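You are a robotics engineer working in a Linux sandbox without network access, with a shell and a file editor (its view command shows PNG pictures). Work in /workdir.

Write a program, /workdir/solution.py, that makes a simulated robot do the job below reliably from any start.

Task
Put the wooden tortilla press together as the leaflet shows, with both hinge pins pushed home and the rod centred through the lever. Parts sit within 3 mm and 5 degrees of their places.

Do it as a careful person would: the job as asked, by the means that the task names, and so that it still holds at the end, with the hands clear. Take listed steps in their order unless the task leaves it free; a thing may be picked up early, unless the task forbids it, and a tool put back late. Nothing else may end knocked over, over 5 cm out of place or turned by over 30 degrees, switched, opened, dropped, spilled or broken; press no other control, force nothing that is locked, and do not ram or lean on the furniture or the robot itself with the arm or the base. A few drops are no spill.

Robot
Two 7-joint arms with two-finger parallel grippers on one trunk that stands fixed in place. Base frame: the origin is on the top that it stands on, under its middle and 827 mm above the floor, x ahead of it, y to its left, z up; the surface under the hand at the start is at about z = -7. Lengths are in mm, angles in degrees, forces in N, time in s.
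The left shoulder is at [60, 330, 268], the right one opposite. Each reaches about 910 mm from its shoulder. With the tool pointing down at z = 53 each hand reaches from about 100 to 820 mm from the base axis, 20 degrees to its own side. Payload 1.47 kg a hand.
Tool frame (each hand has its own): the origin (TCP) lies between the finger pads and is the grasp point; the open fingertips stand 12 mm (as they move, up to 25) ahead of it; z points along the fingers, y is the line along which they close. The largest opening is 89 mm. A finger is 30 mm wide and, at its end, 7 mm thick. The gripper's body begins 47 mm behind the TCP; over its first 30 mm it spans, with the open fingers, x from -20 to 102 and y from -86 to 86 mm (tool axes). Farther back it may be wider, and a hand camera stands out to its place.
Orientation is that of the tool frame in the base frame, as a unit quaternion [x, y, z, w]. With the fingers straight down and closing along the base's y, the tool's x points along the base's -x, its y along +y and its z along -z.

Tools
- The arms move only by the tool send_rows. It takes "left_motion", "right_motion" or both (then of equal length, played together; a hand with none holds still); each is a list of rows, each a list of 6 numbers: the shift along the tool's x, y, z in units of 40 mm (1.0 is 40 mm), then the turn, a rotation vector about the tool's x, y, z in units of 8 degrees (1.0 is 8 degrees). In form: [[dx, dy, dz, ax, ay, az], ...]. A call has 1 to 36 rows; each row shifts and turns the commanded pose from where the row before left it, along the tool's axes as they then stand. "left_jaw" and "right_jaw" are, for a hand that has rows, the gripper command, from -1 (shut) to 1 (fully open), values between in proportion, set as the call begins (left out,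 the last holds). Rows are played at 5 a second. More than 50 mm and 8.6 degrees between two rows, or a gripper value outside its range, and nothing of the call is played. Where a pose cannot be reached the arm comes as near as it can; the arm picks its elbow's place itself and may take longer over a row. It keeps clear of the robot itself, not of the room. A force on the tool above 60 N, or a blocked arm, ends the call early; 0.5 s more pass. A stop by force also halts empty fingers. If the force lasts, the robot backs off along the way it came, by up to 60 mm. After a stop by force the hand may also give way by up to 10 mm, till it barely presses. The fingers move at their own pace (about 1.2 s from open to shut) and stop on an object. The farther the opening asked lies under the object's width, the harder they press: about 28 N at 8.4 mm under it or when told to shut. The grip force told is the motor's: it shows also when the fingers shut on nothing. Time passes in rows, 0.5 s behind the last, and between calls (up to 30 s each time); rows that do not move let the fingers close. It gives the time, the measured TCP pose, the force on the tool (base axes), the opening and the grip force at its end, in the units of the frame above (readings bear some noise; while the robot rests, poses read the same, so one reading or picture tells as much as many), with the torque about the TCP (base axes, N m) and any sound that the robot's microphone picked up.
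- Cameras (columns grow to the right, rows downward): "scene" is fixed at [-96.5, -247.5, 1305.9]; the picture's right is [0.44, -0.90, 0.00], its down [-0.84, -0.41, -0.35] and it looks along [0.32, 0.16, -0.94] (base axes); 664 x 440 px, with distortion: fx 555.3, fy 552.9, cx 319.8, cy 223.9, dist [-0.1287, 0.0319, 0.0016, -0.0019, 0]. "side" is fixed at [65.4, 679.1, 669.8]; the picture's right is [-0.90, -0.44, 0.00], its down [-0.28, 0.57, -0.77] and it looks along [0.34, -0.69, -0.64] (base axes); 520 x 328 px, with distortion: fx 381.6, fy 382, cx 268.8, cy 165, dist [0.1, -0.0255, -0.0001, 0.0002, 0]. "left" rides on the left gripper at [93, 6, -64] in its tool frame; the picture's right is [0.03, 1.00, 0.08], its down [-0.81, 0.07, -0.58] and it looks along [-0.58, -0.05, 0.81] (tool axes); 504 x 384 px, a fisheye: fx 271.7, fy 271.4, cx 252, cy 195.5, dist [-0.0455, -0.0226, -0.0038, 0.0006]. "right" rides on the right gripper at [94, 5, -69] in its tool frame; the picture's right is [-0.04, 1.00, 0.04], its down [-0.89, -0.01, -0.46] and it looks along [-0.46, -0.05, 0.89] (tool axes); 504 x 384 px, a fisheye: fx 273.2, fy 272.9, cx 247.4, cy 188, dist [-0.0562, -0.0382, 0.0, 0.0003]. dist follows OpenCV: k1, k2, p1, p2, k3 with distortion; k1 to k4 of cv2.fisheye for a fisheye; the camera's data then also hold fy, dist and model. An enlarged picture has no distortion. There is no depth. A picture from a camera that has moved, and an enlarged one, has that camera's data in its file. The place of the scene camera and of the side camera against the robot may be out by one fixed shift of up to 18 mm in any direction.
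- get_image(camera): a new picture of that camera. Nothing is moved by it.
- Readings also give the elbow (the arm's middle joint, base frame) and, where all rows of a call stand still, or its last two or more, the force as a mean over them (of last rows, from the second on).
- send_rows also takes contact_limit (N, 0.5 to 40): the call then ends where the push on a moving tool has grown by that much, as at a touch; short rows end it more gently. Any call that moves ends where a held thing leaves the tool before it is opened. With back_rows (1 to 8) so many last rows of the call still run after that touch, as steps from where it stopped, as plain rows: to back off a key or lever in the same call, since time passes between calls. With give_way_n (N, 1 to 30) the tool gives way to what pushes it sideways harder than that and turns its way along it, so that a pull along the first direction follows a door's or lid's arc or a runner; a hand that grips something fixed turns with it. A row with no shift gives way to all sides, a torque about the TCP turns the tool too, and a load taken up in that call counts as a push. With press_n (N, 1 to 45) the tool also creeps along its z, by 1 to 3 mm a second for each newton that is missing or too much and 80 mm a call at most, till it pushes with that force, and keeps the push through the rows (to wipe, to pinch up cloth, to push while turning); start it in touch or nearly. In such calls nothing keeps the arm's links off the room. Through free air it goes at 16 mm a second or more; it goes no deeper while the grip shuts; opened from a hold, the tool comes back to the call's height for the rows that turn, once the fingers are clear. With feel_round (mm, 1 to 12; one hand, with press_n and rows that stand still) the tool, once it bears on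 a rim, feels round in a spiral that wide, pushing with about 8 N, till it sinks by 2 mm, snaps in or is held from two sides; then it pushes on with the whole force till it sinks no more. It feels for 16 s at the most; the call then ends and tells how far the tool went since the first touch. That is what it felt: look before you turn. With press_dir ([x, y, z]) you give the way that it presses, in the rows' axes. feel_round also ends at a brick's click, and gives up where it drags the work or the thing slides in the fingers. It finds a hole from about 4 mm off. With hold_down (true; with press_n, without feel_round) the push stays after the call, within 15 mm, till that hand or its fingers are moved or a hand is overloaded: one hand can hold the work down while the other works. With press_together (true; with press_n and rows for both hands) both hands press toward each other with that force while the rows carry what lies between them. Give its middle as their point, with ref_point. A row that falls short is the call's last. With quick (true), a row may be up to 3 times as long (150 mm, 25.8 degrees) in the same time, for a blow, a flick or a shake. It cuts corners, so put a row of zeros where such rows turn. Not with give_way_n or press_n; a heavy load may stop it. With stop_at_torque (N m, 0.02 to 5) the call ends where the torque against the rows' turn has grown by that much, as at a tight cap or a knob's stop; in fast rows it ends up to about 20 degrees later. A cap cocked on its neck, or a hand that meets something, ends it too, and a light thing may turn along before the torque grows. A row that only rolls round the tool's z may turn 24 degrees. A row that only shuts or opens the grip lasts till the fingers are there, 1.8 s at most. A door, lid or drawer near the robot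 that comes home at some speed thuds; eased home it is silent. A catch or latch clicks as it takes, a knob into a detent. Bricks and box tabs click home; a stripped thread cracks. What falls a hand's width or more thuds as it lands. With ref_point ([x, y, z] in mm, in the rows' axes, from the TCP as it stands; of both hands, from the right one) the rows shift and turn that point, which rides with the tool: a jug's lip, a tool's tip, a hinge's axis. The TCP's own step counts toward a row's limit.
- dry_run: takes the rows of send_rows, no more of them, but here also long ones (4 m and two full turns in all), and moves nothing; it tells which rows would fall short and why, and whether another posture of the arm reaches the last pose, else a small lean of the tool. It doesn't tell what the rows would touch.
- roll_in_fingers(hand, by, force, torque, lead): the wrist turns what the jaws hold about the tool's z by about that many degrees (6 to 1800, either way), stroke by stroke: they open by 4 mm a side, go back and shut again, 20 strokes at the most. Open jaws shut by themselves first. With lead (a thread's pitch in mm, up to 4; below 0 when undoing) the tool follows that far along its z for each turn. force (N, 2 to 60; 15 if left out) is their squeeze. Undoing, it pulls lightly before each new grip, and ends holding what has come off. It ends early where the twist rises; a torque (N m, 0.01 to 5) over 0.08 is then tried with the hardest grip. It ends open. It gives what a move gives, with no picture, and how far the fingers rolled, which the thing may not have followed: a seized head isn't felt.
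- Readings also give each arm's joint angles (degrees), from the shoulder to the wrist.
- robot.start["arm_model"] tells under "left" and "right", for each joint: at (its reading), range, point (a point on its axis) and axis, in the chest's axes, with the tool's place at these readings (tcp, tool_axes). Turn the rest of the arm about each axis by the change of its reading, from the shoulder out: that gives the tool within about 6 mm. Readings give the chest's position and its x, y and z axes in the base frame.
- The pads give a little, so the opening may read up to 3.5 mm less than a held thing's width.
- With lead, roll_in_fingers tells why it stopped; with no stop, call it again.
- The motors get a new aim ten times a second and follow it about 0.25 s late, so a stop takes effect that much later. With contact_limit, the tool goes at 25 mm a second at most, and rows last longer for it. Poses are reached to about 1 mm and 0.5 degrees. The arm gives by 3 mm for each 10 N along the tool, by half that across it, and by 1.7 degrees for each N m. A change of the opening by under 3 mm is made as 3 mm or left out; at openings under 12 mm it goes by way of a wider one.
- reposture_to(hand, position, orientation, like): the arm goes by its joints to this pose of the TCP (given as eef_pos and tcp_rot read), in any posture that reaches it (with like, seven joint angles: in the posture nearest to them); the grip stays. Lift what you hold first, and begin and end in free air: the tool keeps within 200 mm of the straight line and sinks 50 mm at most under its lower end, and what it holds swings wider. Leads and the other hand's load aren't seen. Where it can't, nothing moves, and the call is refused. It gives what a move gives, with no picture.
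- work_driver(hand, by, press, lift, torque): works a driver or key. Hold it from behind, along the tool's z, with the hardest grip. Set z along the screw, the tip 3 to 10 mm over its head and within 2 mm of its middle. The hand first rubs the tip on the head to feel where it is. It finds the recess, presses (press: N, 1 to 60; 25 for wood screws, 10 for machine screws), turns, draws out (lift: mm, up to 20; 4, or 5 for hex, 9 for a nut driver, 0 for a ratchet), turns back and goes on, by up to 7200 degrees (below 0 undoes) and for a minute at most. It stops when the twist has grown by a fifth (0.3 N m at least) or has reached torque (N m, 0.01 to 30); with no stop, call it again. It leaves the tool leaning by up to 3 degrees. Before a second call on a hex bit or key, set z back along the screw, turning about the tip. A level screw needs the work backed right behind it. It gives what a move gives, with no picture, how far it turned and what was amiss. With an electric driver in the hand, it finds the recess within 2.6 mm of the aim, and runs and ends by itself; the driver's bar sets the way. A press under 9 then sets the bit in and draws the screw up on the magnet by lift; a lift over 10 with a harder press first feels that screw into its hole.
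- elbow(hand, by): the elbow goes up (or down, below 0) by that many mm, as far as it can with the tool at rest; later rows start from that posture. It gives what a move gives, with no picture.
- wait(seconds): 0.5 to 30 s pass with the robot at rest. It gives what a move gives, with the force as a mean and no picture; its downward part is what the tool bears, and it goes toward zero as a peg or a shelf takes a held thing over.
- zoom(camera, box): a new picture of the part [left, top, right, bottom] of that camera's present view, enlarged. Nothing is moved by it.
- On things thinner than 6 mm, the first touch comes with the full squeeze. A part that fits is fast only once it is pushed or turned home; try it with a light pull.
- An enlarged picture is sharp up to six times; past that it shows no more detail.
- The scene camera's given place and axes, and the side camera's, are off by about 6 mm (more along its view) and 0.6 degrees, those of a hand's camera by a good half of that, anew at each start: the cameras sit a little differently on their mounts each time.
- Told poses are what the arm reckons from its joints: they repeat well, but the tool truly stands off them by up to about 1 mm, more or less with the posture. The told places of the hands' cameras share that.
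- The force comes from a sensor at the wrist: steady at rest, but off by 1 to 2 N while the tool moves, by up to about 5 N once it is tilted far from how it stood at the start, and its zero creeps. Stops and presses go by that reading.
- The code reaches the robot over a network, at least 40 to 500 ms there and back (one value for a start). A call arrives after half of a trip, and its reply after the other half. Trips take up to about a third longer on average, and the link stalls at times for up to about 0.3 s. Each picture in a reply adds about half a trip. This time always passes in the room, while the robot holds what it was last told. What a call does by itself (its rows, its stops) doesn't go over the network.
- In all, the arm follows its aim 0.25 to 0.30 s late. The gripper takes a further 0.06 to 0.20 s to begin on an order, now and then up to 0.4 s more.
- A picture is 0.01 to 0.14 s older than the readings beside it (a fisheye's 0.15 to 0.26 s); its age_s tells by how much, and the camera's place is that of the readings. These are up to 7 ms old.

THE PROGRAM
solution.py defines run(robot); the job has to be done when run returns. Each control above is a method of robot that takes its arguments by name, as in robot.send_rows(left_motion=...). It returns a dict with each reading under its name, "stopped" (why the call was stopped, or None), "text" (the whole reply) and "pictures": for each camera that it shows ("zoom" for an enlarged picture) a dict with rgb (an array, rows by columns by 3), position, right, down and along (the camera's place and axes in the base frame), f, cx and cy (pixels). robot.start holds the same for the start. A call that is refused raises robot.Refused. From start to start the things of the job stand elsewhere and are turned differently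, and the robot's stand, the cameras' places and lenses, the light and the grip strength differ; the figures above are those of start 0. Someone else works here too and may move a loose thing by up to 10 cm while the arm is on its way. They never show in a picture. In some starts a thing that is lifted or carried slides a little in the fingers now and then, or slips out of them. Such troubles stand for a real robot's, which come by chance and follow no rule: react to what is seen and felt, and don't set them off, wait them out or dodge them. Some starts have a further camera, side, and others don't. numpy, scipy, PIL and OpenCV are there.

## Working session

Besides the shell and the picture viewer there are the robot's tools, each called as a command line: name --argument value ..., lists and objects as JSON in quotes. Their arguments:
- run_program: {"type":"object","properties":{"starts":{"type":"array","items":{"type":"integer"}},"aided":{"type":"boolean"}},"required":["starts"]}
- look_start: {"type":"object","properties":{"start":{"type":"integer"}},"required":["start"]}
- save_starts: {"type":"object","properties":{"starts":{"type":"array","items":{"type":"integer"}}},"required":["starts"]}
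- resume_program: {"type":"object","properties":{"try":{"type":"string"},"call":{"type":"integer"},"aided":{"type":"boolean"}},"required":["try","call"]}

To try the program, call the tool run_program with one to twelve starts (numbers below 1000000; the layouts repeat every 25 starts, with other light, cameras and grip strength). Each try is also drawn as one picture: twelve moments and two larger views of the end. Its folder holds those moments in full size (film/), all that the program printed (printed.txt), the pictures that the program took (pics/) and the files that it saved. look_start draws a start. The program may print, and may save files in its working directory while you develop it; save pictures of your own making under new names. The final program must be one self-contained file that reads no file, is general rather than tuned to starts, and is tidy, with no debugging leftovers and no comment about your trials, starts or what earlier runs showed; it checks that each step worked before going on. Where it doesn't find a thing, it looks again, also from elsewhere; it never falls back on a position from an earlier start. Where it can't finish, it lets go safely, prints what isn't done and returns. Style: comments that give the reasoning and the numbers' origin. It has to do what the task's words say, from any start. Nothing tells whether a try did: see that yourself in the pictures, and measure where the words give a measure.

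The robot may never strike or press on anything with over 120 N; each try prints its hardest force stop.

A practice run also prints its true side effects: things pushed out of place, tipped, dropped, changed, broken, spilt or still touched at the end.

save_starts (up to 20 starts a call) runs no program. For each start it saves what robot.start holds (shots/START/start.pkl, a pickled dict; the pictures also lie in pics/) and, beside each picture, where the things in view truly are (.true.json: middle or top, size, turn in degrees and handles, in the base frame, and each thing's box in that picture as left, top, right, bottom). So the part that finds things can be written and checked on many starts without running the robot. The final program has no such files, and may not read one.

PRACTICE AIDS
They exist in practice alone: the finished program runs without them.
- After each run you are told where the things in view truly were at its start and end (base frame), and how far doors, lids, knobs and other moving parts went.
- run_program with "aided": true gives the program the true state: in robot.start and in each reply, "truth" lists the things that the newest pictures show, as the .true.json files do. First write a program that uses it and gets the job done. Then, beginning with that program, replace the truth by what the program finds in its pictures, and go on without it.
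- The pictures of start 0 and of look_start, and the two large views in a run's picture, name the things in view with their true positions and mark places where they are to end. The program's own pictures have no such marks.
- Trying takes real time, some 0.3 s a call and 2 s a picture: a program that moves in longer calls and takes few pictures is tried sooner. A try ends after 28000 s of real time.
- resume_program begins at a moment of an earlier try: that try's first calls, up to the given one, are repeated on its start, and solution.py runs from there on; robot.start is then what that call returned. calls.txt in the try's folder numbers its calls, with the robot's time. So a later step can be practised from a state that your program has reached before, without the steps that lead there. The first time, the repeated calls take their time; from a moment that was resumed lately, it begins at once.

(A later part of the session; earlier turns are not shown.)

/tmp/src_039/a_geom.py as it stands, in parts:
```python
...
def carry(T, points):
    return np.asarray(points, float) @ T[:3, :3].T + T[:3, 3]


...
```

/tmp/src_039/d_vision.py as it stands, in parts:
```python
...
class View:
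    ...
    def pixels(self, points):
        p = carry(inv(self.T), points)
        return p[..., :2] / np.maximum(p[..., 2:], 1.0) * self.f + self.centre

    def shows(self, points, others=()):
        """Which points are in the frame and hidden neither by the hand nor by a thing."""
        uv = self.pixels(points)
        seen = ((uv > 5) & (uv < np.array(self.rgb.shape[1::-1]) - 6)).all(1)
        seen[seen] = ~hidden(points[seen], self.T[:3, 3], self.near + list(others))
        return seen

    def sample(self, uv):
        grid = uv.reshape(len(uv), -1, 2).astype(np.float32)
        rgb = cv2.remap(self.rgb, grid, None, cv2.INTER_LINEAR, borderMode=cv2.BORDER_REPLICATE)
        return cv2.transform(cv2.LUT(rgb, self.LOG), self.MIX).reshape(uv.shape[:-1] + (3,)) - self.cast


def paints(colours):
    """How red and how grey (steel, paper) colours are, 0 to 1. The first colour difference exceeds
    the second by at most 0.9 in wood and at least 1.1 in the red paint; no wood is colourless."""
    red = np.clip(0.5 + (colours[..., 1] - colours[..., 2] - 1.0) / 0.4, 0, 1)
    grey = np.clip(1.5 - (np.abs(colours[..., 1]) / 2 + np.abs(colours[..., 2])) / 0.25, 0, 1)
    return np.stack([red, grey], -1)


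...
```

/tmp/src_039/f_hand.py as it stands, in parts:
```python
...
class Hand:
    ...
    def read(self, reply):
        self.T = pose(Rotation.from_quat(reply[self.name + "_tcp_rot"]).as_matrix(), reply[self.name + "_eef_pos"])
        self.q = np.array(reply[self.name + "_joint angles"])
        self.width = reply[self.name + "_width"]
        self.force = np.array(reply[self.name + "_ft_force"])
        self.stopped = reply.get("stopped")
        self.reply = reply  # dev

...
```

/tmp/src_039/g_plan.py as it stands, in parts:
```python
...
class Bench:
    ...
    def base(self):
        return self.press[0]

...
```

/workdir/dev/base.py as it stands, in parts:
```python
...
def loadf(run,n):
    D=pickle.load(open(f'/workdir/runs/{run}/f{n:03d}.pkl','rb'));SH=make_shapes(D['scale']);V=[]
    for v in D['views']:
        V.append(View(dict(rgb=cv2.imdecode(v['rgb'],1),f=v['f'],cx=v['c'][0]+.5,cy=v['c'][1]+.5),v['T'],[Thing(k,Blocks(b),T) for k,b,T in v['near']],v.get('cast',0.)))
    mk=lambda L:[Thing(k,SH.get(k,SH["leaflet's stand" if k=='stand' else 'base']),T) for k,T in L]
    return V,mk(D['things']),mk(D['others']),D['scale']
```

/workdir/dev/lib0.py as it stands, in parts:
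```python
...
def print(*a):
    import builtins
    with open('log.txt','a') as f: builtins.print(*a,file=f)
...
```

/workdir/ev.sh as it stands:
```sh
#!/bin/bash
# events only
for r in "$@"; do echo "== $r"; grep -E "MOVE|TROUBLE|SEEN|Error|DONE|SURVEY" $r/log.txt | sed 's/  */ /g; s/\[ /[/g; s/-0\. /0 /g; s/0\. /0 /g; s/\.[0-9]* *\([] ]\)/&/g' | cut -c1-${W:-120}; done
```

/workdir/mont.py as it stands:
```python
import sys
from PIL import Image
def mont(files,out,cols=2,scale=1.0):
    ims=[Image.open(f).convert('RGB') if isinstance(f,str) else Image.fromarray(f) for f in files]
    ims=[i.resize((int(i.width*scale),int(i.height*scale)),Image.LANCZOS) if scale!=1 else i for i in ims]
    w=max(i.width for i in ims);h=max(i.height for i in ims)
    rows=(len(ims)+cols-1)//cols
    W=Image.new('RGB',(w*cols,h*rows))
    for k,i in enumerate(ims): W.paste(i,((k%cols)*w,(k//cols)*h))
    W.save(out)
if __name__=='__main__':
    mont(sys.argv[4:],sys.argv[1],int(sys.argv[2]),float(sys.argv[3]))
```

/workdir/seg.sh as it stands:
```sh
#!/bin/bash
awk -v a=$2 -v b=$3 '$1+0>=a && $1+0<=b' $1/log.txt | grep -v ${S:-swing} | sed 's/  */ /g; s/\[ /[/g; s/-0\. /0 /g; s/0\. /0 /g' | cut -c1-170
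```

View /workdir/v/a120.jpg

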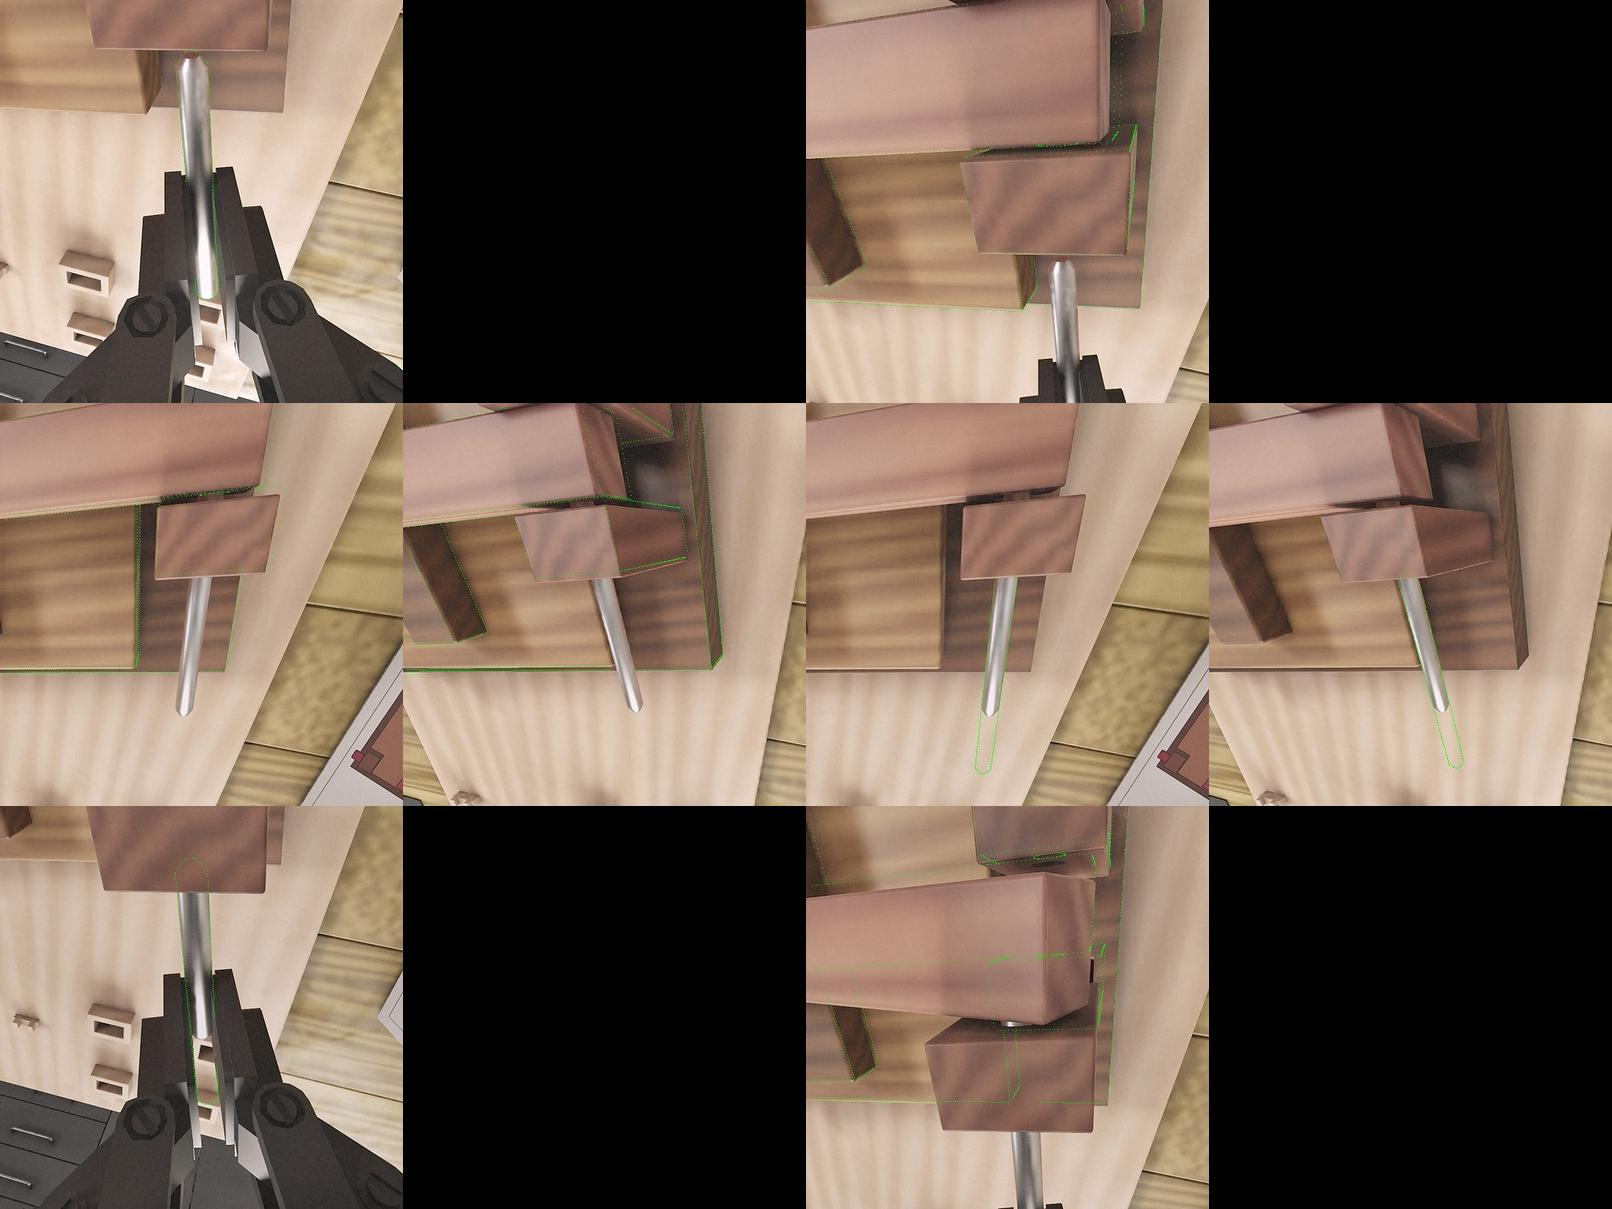

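```bash
cd /workdir && W=150 bash ev.sh runs/039_start122 | sed -n 9,40p; tail -22 dev/base.py; cat > /tmp/q11.py <<'EOF'
exec(open('/workdir/dev/base.py').read())
V,Th,O,s=loadf('039_start120',102);T=Th[0].T
for v in V:
    P=carry(T,np.outer(np.arange(-45,46,10),X));c=v.sample(v.pixels(P));print(v.cast);print(np.c_[c,paints(c)[:,1],v.shows(P,O)].T)
EOF
python /tmp/q11.py
```

```text
1492 SEEN short post [0.12 0 0.26]
1492 MOVE plate right 1.22 [349.54 188.05 52.6 ] -> [406.66 -38.7 51.75] True lean 0 0 [0 -19.46 29.15] [-1. 0 -0.] 42.583200000000005
1571 SEEN plate [0.85 0 0.03]
1623 MOVE pin right 3.89 [544.66 122.64 30.57] -> [480.68 -130.23 42.36] True lean 9 15 [-20.53 0 20 ] [0.97 0 0.26] 33.089200000000005
1763 SEEN pin [18.13 1.48 1.07]
1768 MOVE pin right 0.79 [475.73 -174.49 59.04] -> [483.96 -110.91 43.32] True lean 0 0 [-45.94 0 17.33] [1. 0 -0.] 0
1864 SEEN pin [1.44 0.04 0.31]
2014 MOVE pin left 22.68 [189.35 -319.84 34.21] -> [162.47 -301.09 -0.22] False lean 24 24 [-19.35 11.84 32.53] [0.94 0.12 0.32] 0
2238 SURVEY 2 missing []
2325 TROUBLE Lost('no hand can bring a pin to its place')
2628 SURVEY 2 missing []
2674 MOVE pin left 28.67 [183.43 -309.76 32.18] -> [169.03 -297.95 0.24] False lean 21 21 [-22.98 10.84 29.77] [1. 0 -0.] 0
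2903 SURVEY 2 missing []
2996 MOVE pin left 19.92 [178.84 -283.21 31.98] -> [184.49 -271.96 -0.1 ] False lean 21 21 [-22.98 10.84 29.77] [1. 0 -0.] 0
3173 SURVEY 2 missing []
3174 MOVE pin left 9.25 [166.45 -242.2 22.88] -> [501.54 12.23 42.74] True lean 9 15 [-37.63 0 18.9 ] [-0.97 0 -0.26] 25.0892
3339 SEEN pin [0.98 0 0.54]
3340 MOVE tall post left 0.73 [233.51 -195.76 69.77] -> [287.75 -0.98 57.22] True lean 0 0 [0 0 23.61] [1. 0 -0.] 48.2796
3408 SEEN tall post [0.39 0 0.05]
3408 MOVE tall post left 0.86 [223.57 -42.96 60.02] -> [282.43 -43.37 57.32] True lean 0 0 [0 0 23.61] [1. 0 -0.] 48.2796
3454 TROUBLE Trouble('the tall post has turned in the fingers')
3460 MOVE tall post left 1.64 [208.45 -54.12 70.29] -> [224.25 -42.96 36.43] False lean 39 39 [-19.3 0.01 33.89] [0.78 0 0.62] 0
3487 TROUBLE Lost('the tall post is not where it was')
3632 SURVEY 2 missing []
3641 MOVE tall post left 10.56 [176.61 -83.57 20.16] -> [400 100 11.11] False lean 0 0 [-17.94 0 31.67] [0 0 1.] 48.2796
3709 SEEN tall post None
3710 MOVE tall post left 6.39 [426.79 127.22 34.18] -> [281.5 -43.35 56.64] True lean 30 60 [-22.28 0 38.6 ] [0.5 0 0.87] 48.2796
3771 SEEN tall post [1.11 0 0.05]
3772 MOVE lever left 1.68 [369.48 -194.58 30.14] -> [389.37 -34.25 84.63] True lean 0 0 [0 0 17.85] [0 1. -0.] 37.836200000000005
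3837 SEEN lever [1.24 0 0.22]
3843 MOVE rod left 4.98 [238.02 -288.12 33.95] -> [290.76 19.83 84.55] True lean 2 15 [-7. 0 17.93] [-1. 0 -0.] 23.5952
3907 SEEN rod [45.06 0.54 3.9 ]
        F=[View(e['pic'],M0) for e in E if e['tag']=='finger']
        T,sc,*_=fit(open_finger_outline(88.7),I4,F,freedom(I4,M0,[2.5,2.5,5],[.3,.3,.3]),tolerance=.25)
        T,sc,*_=fit(open_finger_outline(88.7),T,F,freedom(I4,M0,[.5,.5,1],[1,1,1]),tolerance=.2,search=False)
        M=inv(T)@M0
        if verbose: print(st,h,offset(M0,M),round(sc,2))
        P=carry(T,list(itertools.product((-8,0,8),(-44.3,44.3),(-15,-5,5))));cast=np.median(np.vstack([v.sample(v.pixels(P))[v.shows(P)] for v in F]),0)*(0,1,1)
        for e in E:
            tool=camera_pose(e['pic'])@inv(M0);v=View(e['pic'],tool@M,[gripper_in_sight(tool,88.7)],cast);v.tag=e['tag'];v.h=h;out.append(v)
    truth=json.load(open(f'/workdir/shots/{st}/pics/000_scene.true.json'))['things']
    return out,truth
def overlay(v,things,others=(),k=1):
    im=cv2.resize((255*(v.rgb/255.)**0.75).astype('u1'),None,fx=k,fy=k,interpolation=cv2.INTER_CUBIC)
    for t in things:
        L=carry(t.T,t.shape.outline(carry(inv(t.T),v.T[:3,3]))[:,:3]);L=L[v.shows(L,[o for o in others if o is not t])]
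        for u in np.round((v.pixels(L)+.5)*k-.5).astype(int): im[u[1],u[0]]=(0,255,0)
    return im
def loadf(run,n):
    D=pickle.load(open(f'/workdir/runs/{run}/f{n:03d}.pkl','rb'));SH=make_shapes(D['scale']);V=[]
    for v in D['views']:
        V.append(View(dict(rgb=cv2.imdecode(v['rgb'],1),f=v['f'],cx=v['c'][0]+.5,cy=v['c'][1]+.5),v['T'],[Thing(k,Blocks(b),T) for k,b,T in v['near']],v.get('cast',0.)))
    mk=lambda L:[Thing(k,SH.get(k,SH["leaflet's stand" if k=='stand' else 'base']),T) for k,T in L]
    return V,mk(D['things']),mk(D['others']),D['scale']
[0.   0.1  0.05]
[[ 5.23  5.25  5.25  5.29  5.5   5.45  5.19  4.97  4.9   4.73]
 [ 0.18  0.19  0.19  0.16 -0.02 -0.02  0.01  0.01  0.    0.63]
 [ 0.11  0.12  0.1   0.1  -0.08 -0.04 -0.02 -0.01 -0.01  0.19]
 [ 0.68  0.66  0.71  0.8   1.    1.    1.    1.    1.    0.  ]
 [ 1.    1.    1.    1.    1.    1.    1.    1.    1.    1.  ]]
[0.   0.1  0.05]
[[ 5.25  5.29  5.32  5.3   5.53  5.32  5.05  4.95  5.06  4.77]
 [ 0.22  0.16  0.15  0.16 -0.02  0.01  0.02  0.02 -0.01  0.6 ]
 [ 0.12  0.12  0.09  0.1  -0.06 -0.03  0.   -0.   -0.01  0.14]
 [ 0.59  0.72  0.82  0.79  1.    1.    1.    1.    1.    0.  ]
 [ 1.    1.    1.    1.    1.    1.    1.    1.    1.    1.  ]]
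```

```bash
cd /workdir && R=runs/039_start122; S='-E swing|pic|jaws.89' bash seg.sh $R 2014 2070 | cut -c1-150 | head -12;  S='-E swing|pic|jaws.89' bash seg.sh $R 2674 2730 | cut -c1-150 | head -12; S='-E swing|pic|jaws.89' bash seg.sh $R 2996 3050 | cut -c1-150 | head -12;  S='-E jaws.89' bash seg.sh $R 3430 3488 | cut -c1-150
```

```text
2014 MOVE pin left 22.68 [189.35 -319.84 34.21] -> [162.47 -301.09 -0.22] False lean 24 24 [-19.35 11.84 32.53] [0.94 0.12 0.32] 0
2053 refit pin 2 0.95 0.97 [0.04 1.89 -0.74 -0.17 -0.06 1.59]
2055 jaws 11.0 10.8 0.1 [-0.2 -0.9 0.1] 785.7
2062 glide l [-28. -43.5 117. 0 0 0 ] err [0.05 -0.14 -0.09 -0.01 0.29 0.03] F [0.6 0.1 0.2] w 10.8 None 796.4
2064 glide l [-2.4 -3.7 10.1 0 0 0 ] err [0.85 1. -1.99 -0.01 0.29 0.03] F [0.7 0 0.4] w 10.8 nd): the force on the tool changed by as muc 799.3
2065 glide l [-0.3 -0.5 1.4 0 0 0 ] err [0.5 0.61 -0.96 -0.01 0.29 0.03] F [0.5 0.9 1.7] w 11.1 None 800.4
2068 glide l [-31.8 14.5 -2.2 0 0 0 ] err [0.03 -0.59 0.11 0.07 0.21 0.03] F [0.5 -0.1 0.1] w 10.8 None 804.3
2070 glide l [28.6 44.4 -119.4 0 0 0 ] err [-0.1 0.26 -0.45 0.07 0.21 0.03] F [0.3 0.1 -0.1] w 10.8 None 806.4
2674 MOVE pin left 28.67 [183.43 -309.76 32.18] -> [169.03 -297.95 0.24] False lean 21 21 [-22.98 10.84 29.77] [1. 0 -0.] 0
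2702 refit pin 2 0.96 0.77 [0.32 1.2 -1.04 -0.07 0.1 0.66]
2704 jaws 11.0 10.8 0.1 [-0.3 -1. -0.3] 1088.4
2711 glide l [13.1 -43.4 119.4 0 0 0 ] err [0.67 0.36 -0.11 0.07 -0.07 0.2 ] F [0.1 -0.4 -0.5] w 10.8 None 1098.9
2713 glide l [1.1 -3.7 10.3 0 0 0 ] err [-0.38 0.74 -2.42 0.07 -0.07 0.2 ] F [0.4 0.2 0.5] w 10.8 nd): the force on the tool changed by as muc 1101.8
2714 glide l [0.2 -0.5 1.4 0 0 0 ] err [-0.15 0.64 -1.14 0.07 -0.07 0.2 ] F [0.1 0.2 1.8] w 10.8 None 1102.9
2718 glide l [-34.8 -1.6 3.2 0 0 0 ] err [1.15 -0.21 -1.38 0.15 0.04 0.15] F [0.7 -1.8 2.3] w 10.8 None 1106.8
2720 glide l [-13.5 44.7 -122.8 0 0 0 ] err [0.34 -0.61 0.44 0.1 -0.21 0.11] F [0.6 -0.3 -0.9] w 10.8 None 1108.8
2996 MOVE pin left 19.92 [178.84 -283.21 31.98] -> [184.49 -271.96 -0.1 ] False lean 21 21 [-22.98 10.84 29.77] [1. 0 -0.] 0
3028 refit pin 2 0.94 0.96 [0.23 1.89 -0.42 -0.14 0.03 1.3 ]
3030 jaws 11.0 10.5 0.0 [0.1 -0.1 -0.3] 1269.7
3036 glide l [13.9 -43.4 119.2 0 0 0 ] err [-0.37 -0.22 0.66 -0.16 0.02 0.03] F [0.4 0 -0.4] w 10.5 None 1279.9
3038 glide l [1.2 -3.7 10.3 0 0 0 ] err [0.06 0.52 -2.02 -0.16 0.05 -0.13] F [0.3 0.1 0.1] w 10.5 nd): the force on the tool changed by as muc 1282.9
3039 glide l [0.2 -0.5 1.4 0 0 0 ] err [0.22 0.46 -1.25 -0.16 0.02 0.03] F [0.1 0.7 1.5] w 10.8 None 1284.0
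3042 glide l [-29.7 -18.2 -3.2 0 0 0 ] err [0.36 -0.78 -1.82 -0.09 0.14 -0.12] F [0.7 -0.9 2. ] w 10.5 None 1287.9
3043 glide l [-14.3 44.7 -122.9 0 0 0 ] err [-0.04 -0.31 -0.62 0.01 0.05 -0.05] F [0.3 0 -0.8] w 10.5 None 1289.9
3431 glide l [-0.1 -0.1 79.5 0 0 0 ] err [0.09 0.38 -0.05 0.04 -0.08 0.18] F [-0.5 -0.3 -0.7] w 48.3 None 1659.3
3433 refit tall post 3 0.79 1.0 [-0.01 0.01 -0.14 -0.01 0.01 -0.02]
3433 pic 70
3434 glide l [0 0 7.1 0 0 0 ] err [-0.05 0.42 -0.29 0.16 -0.03 0.16] F [-0.8 -0.1 -0.7] w 48.3 None 1662.6
3436 glide l [-0.1 0 48.5 0 0 0 ] err [0.6 -0.02 -0.06 0.19 -0.14 0.16] F [-0.7 0 -0.8] w 48.3 None 1665.5
3437 jaws 0 32.1 22.9 [-0.6 -0.1 -0.6] 1667.1
3439 glide l [0.2 0.1 -135.3 0 0 0 ] err [0.47 -0.35 -0.33 0.19 -0.14 0.16] F [-0.4 0.4 -1.2] w 32.1 None 1669.2
3439 swing left [282. -43. 195.] [59. -5. 0 128. 0 57. 142.] from [61. -10 5. 133. 1. 57. 100.] 1669.2
3443 in hand tall post 0.75 1.0 [-0.19 0.03 -0.2 -0.04 0.04 0 ]
3443 pic 71
3443 glance 61
3445 refit press 1 0.74 [-0.09 0 -0.03 0 0 0 ]
3445 pic 72
3450 glide l [0.7 0 89.2 0 0 -0.1] err [0.44 -0.19 0.22 -0.13 0.15 0.16] F [-0.4 0 -1. ] w 32.1 None 1678.8
3454 in hand tall post 0.68 1.001 [-0.22 -0.02 17.25 -0.01 -38.88 -0.1 ]
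3454 pic 73
3454 TROUBLE Trouble('the tall post has turned in the fingers')
3458 glide l [-0.4 -0.1 -96.7 0 0 0 ] err [-0.05 -0.13 -0.52 -0.14 -0.02 0.16] F [-0.8 -0.2 -1. ] w 32.1 None 1685.5
3460 MOVE tall post left 1.64 [208.45 -54.12 70.29] -> [224.25 -42.96 36.43] False lean 39 39 [-19.3 0.01 33.89] [0.78 0 0.62] 0
3460 swing left [244. -56. 234.] [61. -2. 10 118. -13. 72. 133.] from [53. -5. 6. 127. 1. 58. 141.] 1685.5
3461 swing left [208. -54. 205.] [72. 5. 15. 118. -34. 82. 135.] from [58. -2. 14. 118. -13. 72. 133.] 1688.7
3466 in hand tall post 0.27 0.999 [-1.7 -0.04 1.82 0.04 21. 0 ]
3467 pic 74
3469 glide l [0 0 0 0 0 0.] err [0.07 0.07 0.12 0.04 -0.11 0.1 ] F [-1.9 -0.5 -1. ] w 32.1 None 1694.8
3474 glide l [-77. 0.1 96.1 0 0 0 ] err [0.41 0.22 0.32 0.18 -0.18 0.15] F [-2.1 -0.8 -0.4] w 32.1 None 1700.7
3477 glide l [-10 0 12.5 0 0 0 ] err [0.34 0.47 0.13 0.18 -0.18 0.15] F [-2.3 -0.4 -0.4] w 32.1 None 1704.4
3478 jaws 42.1 42.0 0.0 [-2.1 -0.5 -0.1] 1706.2
3479 glide l [21.9 0 -27.3 0 0 0 ] err [0.21 0.33 0.03 0.11 -0.22 0.01] F [-1.7 -0.6 0 ] w 42.0 None 1707.5
3480 glide l [34.9 0 -43.5 0 0 0 ] err [0.77 -0.04 0.15 0.04 -0.11 0.1 ] F [-1.7 -0.4 0 ] w 42.0 None 1709.0
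3484 swing left [247. -30 153.] [63. -6. 0 137. 0 49. 98.] from [70 9. 17. 122. -36. 76. 139.] 1712.5
3487 refit tall post 2 0.04 1.0 [1.46 -0.49 -0.12 0 0.01 0.11]
3487 pic 75
3487 TROUBLE Lost('the tall post is not where it was')
```

```bash
cd /workdir && R=runs/039_start122; python mont.py v/a122.jpg 3 1 $R/f071_*.jpg $R/f073_*.jpg $R/f074_*.jpg; grep -h "in hand" runs/03[6-9]_*/log.txt | awk '{print}' | python3 -c "
import sys,re
for l in sys.stdin:
    a=[float(x) for x in re.findall(r'-?\d+\.?\d*',l.split('[')[1])]
    if abs(a[4])>4 or abs(a[2])>3: print(l.strip())
"
```

```text
436 in hand plate 0.73 1.0 [ 0.12  0.08  3.14 -0.54  0.02  0.12]
595 in hand pin 0.45 1.001 [-0.02 -0.11 -0.66  0.02  7.33  0.12]
1088 in hand tall post 0.79 0.999 [ 1.03 -0.05  3.92  0.03  0.3   0.06]
242 in hand short post 0.85 0.999 [ 0.59 -0.09 14.15  0.28  2.96 -0.2 ]
3054 in hand tall post 0.93 1.001 [ 1.01  0.02  3.17 -0.06 -0.12 -0.05]
233 in hand short post 0.89 0.998 [0.04 0.02 4.35 0.05 1.51 0.05]
726 in hand pin 0.74 1.001 [ 0.07 -0.01  0.04 -0.01  7.86 -0.02]
2203 in hand tall post 0.88 1.002 [ 0.45  0.03  3.44  0.06  1.83 -0.1 ]
2284 in hand tall post 0.84 0.998 [-0.8   0.05  3.24  0.15 -0.19 -0.12]
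868 in hand pin 0.65 1.001 [  0.02   0.08   5.92  -0.03 -24.01  -0.12]
568 in hand plate 0.7 0.999 [0.13 0.22 5.63 0.72 0.06 0.05]
646 in hand plate 0.71 0.993 [-1.98 -0.05  5.22  0.57  0.3  -0.02]
913 in hand pin 0.78 0.999 [-0.77  0.01  1.86 -0.01 15.99  0.12]
321 in hand short post 0.74 0.998 [ 0.73 -0.1   3.25 -0.09 -1.5   0.1 ]
401 in hand plate 0.77 0.999 [ 0.23 -0.06  6.45 -0.5  -0.36  0.05]
1031 in hand pin -0.03 1.0 [ 2.14 -0.08  7.73  0.01  0.   -0.02]
1506 in hand pin 0.07 1.0 [ -0.04   0.04   6.52  -0.02 -16.09  -0.24]
1639 in hand pin -0.1 1.0 [ 2.11  0.16  7.76 -0.01  0.    0.01]
1254 in hand tall post 0.86 0.998 [ 0.07  0.07  5.82  0.2  -0.55 -0.07]
1167 in hand tall post 0.93 1.0 [ 0.15 -0.02  3.7   0.02 -0.2  -0.02]
1268 in hand tall post 0.7 0.997 [-0.04  0.08  4.55 -0.04  0.62  0.04]
2232 in hand tall post 0.9 1.0 [ 1.04  0.12  3.36  0.06 -1.03 -0.05]
2137 in hand tall post 0.88 1.001 [ 0.2   0.18  3.12  0.03  0.69 -0.05]
2593 in hand tall post 0.81 0.993 [-0.62  0.01  3.14 -0.    3.71 -0.03]
2532 in hand rod 0.56 0.999 [-0.21  0.07  0.7  -0.   -7.92 -0.23]
3377 in hand tall post 0.78 0.996 [-0.18  0.03  5.86  0.14 -0.39 -0.05]
3454 in hand tall post 0.68 1.001 [ -0.22  -0.02  17.25  -0.01 -38.88  -0.1 ]
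3466 in hand tall post 0.27 0.999 [-1.7  -0.04  1.82  0.04 21.   -0.  ]
```

View /workdir/v/a122.jpg

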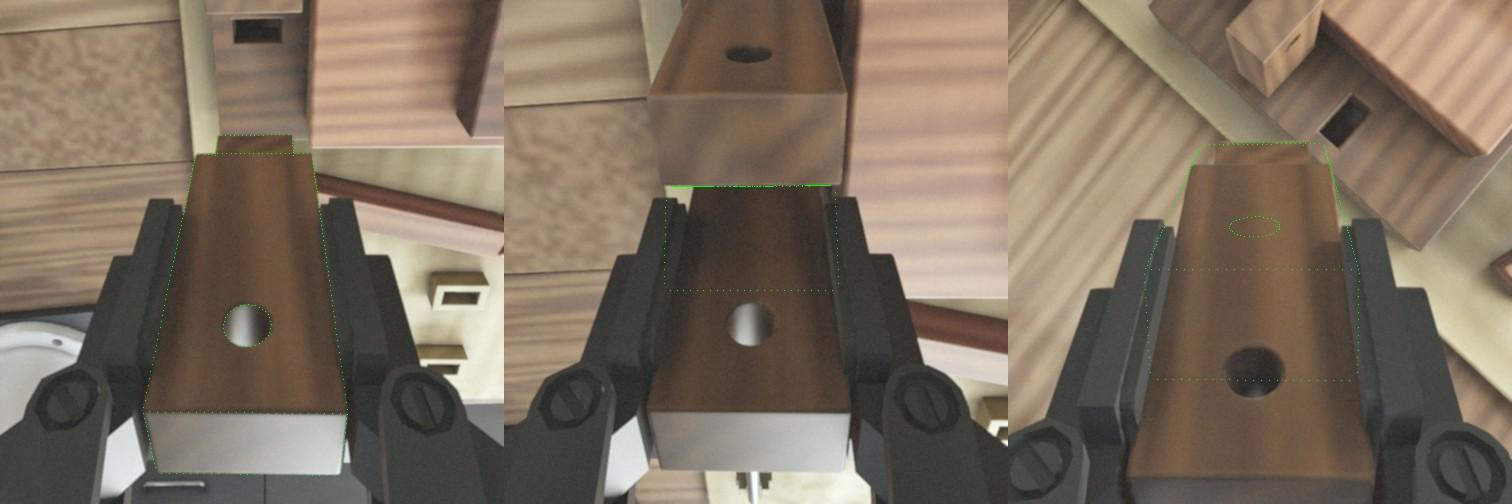

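```bash
cd /workdir && wc -l src/*.py && grep -n "def \|^class " src/d_vision.py src/g_plan.py src/h_job.py
```

```text
    88 src/a_geom.py
   334 src/b_shapes.py
    87 src/c_arm.py
   238 src/d_vision.py
   277 src/e_detect.py
   246 src/f_hand.py
   661 src/g_plan.py
   604 src/h_job.py
  2535 total
src/d_vision.py:7:def camera_pose(picture):
src/d_vision.py:12:class View:
src/d_vision.py:20:    def __init__(self, picture, T, near=(), cast=0.0):
src/d_vision.py:25:    def pixels(self, points):
src/d_vision.py:29:    def shows(self, points, others=()):
src/d_vision.py:36:    def sample(self, uv):
src/d_vision.py:42:def paints(colours):
src/d_vision.py:50:class Evidence:
src/d_vision.py:54:    def __init__(self, shape, T, views, reach, others=(), most=260):
src/d_vision.py:61:    def _look(self, shape, T, view, reach, others, most):
src/d_vision.py:94:    def slopes(self, about):
src/d_vision.py:99:    def near(self, tolerance):
src/d_vision.py:102:    def score(self, tolerance):
src/d_vision.py:114:    def search(self, slopes, random):
src/d_vision.py:134:    def settle(self, slopes, step, home, window):
src/d_vision.py:150:def freedom(T, frame, shifts, turns, size=0.0):
src/d_vision.py:164:def painted(shape, T):
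src/d_vision.py:170:def paint_votes(points, paint, views, others):
src/d_vision.py:182:def fit(shape, T, views, spread, others=(), about=(0, 0, 0), tolerance=0.6, search=True, most=260):
src/d_vision.py:207:def fit_firmly(shape, T, views, tight, loose, *args, clearly=0.07, **options):
src/d_vision.py:215:def lengthwise(shape, T, views, others):
src/d_vision.py:224:def crosswise(shape, found, views, others, **options):
src/d_vision.py:233:def end_for_end(shape, T, views, others):
src/g_plan.py:7:class Seat:
src/g_plan.py:10:    def __init__(self, kind, T, way, depth):
src/g_plan.py:22:def leaflet_steps(s):
src/g_plan.py:24:    def pair(kind, x, y, z, way, depth):
src/g_plan.py:28:    def single(kind, y, z, way, depth):
src/g_plan.py:39:def symmetries(kind):
src/g_plan.py:46:def nearest_form(kind, wanted, T):
src/g_plan.py:52:def droop(kind, out):
src/g_plan.py:58:def reach(shape, way):
src/g_plan.py:63:def corners(shape, margin):
src/g_plan.py:68:def nearest_rest(part):
src/g_plan.py:73:def holds(part):
src/g_plan.py:80:    def line(cylinder):
src/g_plan.py:106:def grasps(part, step):
src/g_plan.py:135:def pushes(part, way):
src/g_plan.py:143:def tips_on(T):
src/g_plan.py:149:def slides(part):
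src/g_plan.py:163:def way_in(goal):
src/g_plan.py:172:def between_arms(first, second):
src/g_plan.py:180:class Bench:
src/g_plan.py:183:    def __init__(self, hands):
src/g_plan.py:197:    def base(self):
src/g_plan.py:200:    def other(self, hand):
src/g_plan.py:203:    def things(self, without=()):
src/g_plan.py:206:    def solids(self, without=()):
src/g_plan.py:210:    def put_press(self, T):
src/g_plan.py:215:    def seats(self):
src/g_plan.py:218:    def from_seat(self, part, seat):
src/g_plan.py:221:    def misfit(self, part, seat):
src/g_plan.py:226:    def engaged(self, part, seat):
src/g_plan.py:236:    def seat_of(self, part):
src/g_plan.py:239:    def locked(self, part):
src/g_plan.py:244:    def lodged(self, kind, T, seat):
src/g_plan.py:251:    def ground(self, points, without):
src/g_plan.py:262:    def laid_flat(self, part, T):
src/g_plan.py:272:    def aloft(self, hand, T, load=None):
src/g_plan.py:276:    def inward(self, point):
src/g_plan.py:282:    def postures(self, hand, path, obstacles):
src/g_plan.py:292:    def posture(self, hand, path, obstacles):
src/g_plan.py:295:    def viewpoints(self, hand, points, radius, liked, eyes, others):
src/g_plan.py:315:        def merit(T):
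src/g_plan.py:331:class Route:
src/g_plan.py:337:    def __init__(self, bench, hand, end):
src/g_plan.py:344:    def margins(self, q):
src/g_plan.py:352:    def advance(self, first, last):
src/g_plan.py:363:    def somewhere(self, first, last, spread):
src/g_plan.py:375:    def grown(self):
src/g_plan.py:393:    def postures(self):
src/g_plan.py:408:def walls(obstacles, height):
src/g_plan.py:413:def crowds(thing, points):
src/g_plan.py:418:class Planner:
src/g_plan.py:423:    def __init__(self, bench, seats, whim=0.0):
src/g_plan.py:429:    def room(self, hand, path, grasp, obstacles):
src/g_plan.py:439:    def visit(self, hand, part, grasp, goal, without):
src/g_plan.py:456:    def stances(self, hand, side):
src/g_plan.py:472:    def brace(self, hand, goal, postures):
src/g_plan.py:482:    def seat_options(self, part, grasp):
src/g_plan.py:497:    def cheapest(self, part, options, without, bound, holder=None):
src/g_plan.py:521:    def direct(self, part, without, bound):
src/g_plan.py:533:    def spots(self, part, supports, avoid=(), tipped=pose()):
src/g_plan.py:558:    def set_down(self, part, T, without, bound):
src/g_plan.py:562:    def stages(self, part):
src/g_plan.py:575:    def lifting(self, part, without):
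src/g_plan.py:580:    def staged(self, part, without, bound):
src/g_plan.py:593:    def slid(self, part, without, bound):
src/g_plan.py:600:        def room(run):
src/g_plan.py:603:        def outside(run):
src/g_plan.py:618:    def best(self, parts, without=()):
src/g_plan.py:626:    def aside(self, part, avoid):
src/g_plan.py:631:    def next_move(self):
src/g_plan.py:654:    def put_back(self, hand, part):
src/h_job.py:13:def landmarks(things, near=None, within=np.inf):
src/h_job.py:23:def seat_mouth(goal, part):
src/h_job.py:34:class Job:
src/h_job.py:35:    def __init__(self, robot):
src/h_job.py:50:    def swing(self, hand, q):
src/h_job.py:61:    def go_above(self, path, load):
src/h_job.py:71:    def rise(self, hand):
src/h_job.py:76:    def lift(self):
src/h_job.py:94:    def park(self, hand):
src/h_job.py:98:    def use(self, hand):
src/h_job.py:107:    def overview(self, hand, aside):
src/h_job.py:126:    def survey(self):
src/h_job.py:141:    def look(self, points, radius, liked, without):
src/h_job.py:154:    def refit(self, part, views, doubt=3.0, guesses=(), seat=None):
src/h_job.py:160:        def attempt(T, doubt):
src/h_job.py:190:    def refit_press(self, views, about, doubt=3.0):
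src/h_job.py:195:        def attempt(things, doubt):
src/h_job.py:216:    def glance(self, mouth):
src/h_job.py:230:    def refit_load(self):
src/h_job.py:247:        def attempt(swing, sag):
src/h_job.py:266:    def check(self, part):
src/h_job.py:283:    def confirm(self, move):
src/h_job.py:293:    def take(self, move):
src/h_job.py:321:    def let_go(self):
src/h_job.py:331:    def held_down(self, goal, postures):
src/h_job.py:356:    def insert(self, goal, feeling):
src/h_job.py:364:        def advance(aside):
src/h_job.py:395:    def transfer(self, move):
src/h_job.py:413:        def aim(at_seat=True):
src/h_job.py:430:    def set_down(self, goal):
src/h_job.py:444:    def push(self, move):
src/h_job.py:467:    def slide(self, move):
src/h_job.py:484:    def leniency(self, part):
src/h_job.py:488:    def empty(self, seats):
src/h_job.py:497:    def plan(self, seats, whim):
src/h_job.py:508:    def make(self, move):
src/h_job.py:519:    def inspect(self):
src/h_job.py:536:    def work(self):
src/h_job.py:571:    def withdraw(self):
src/h_job.py:588:    def undone(self):
src/h_job.py:594:def run(robot):
```

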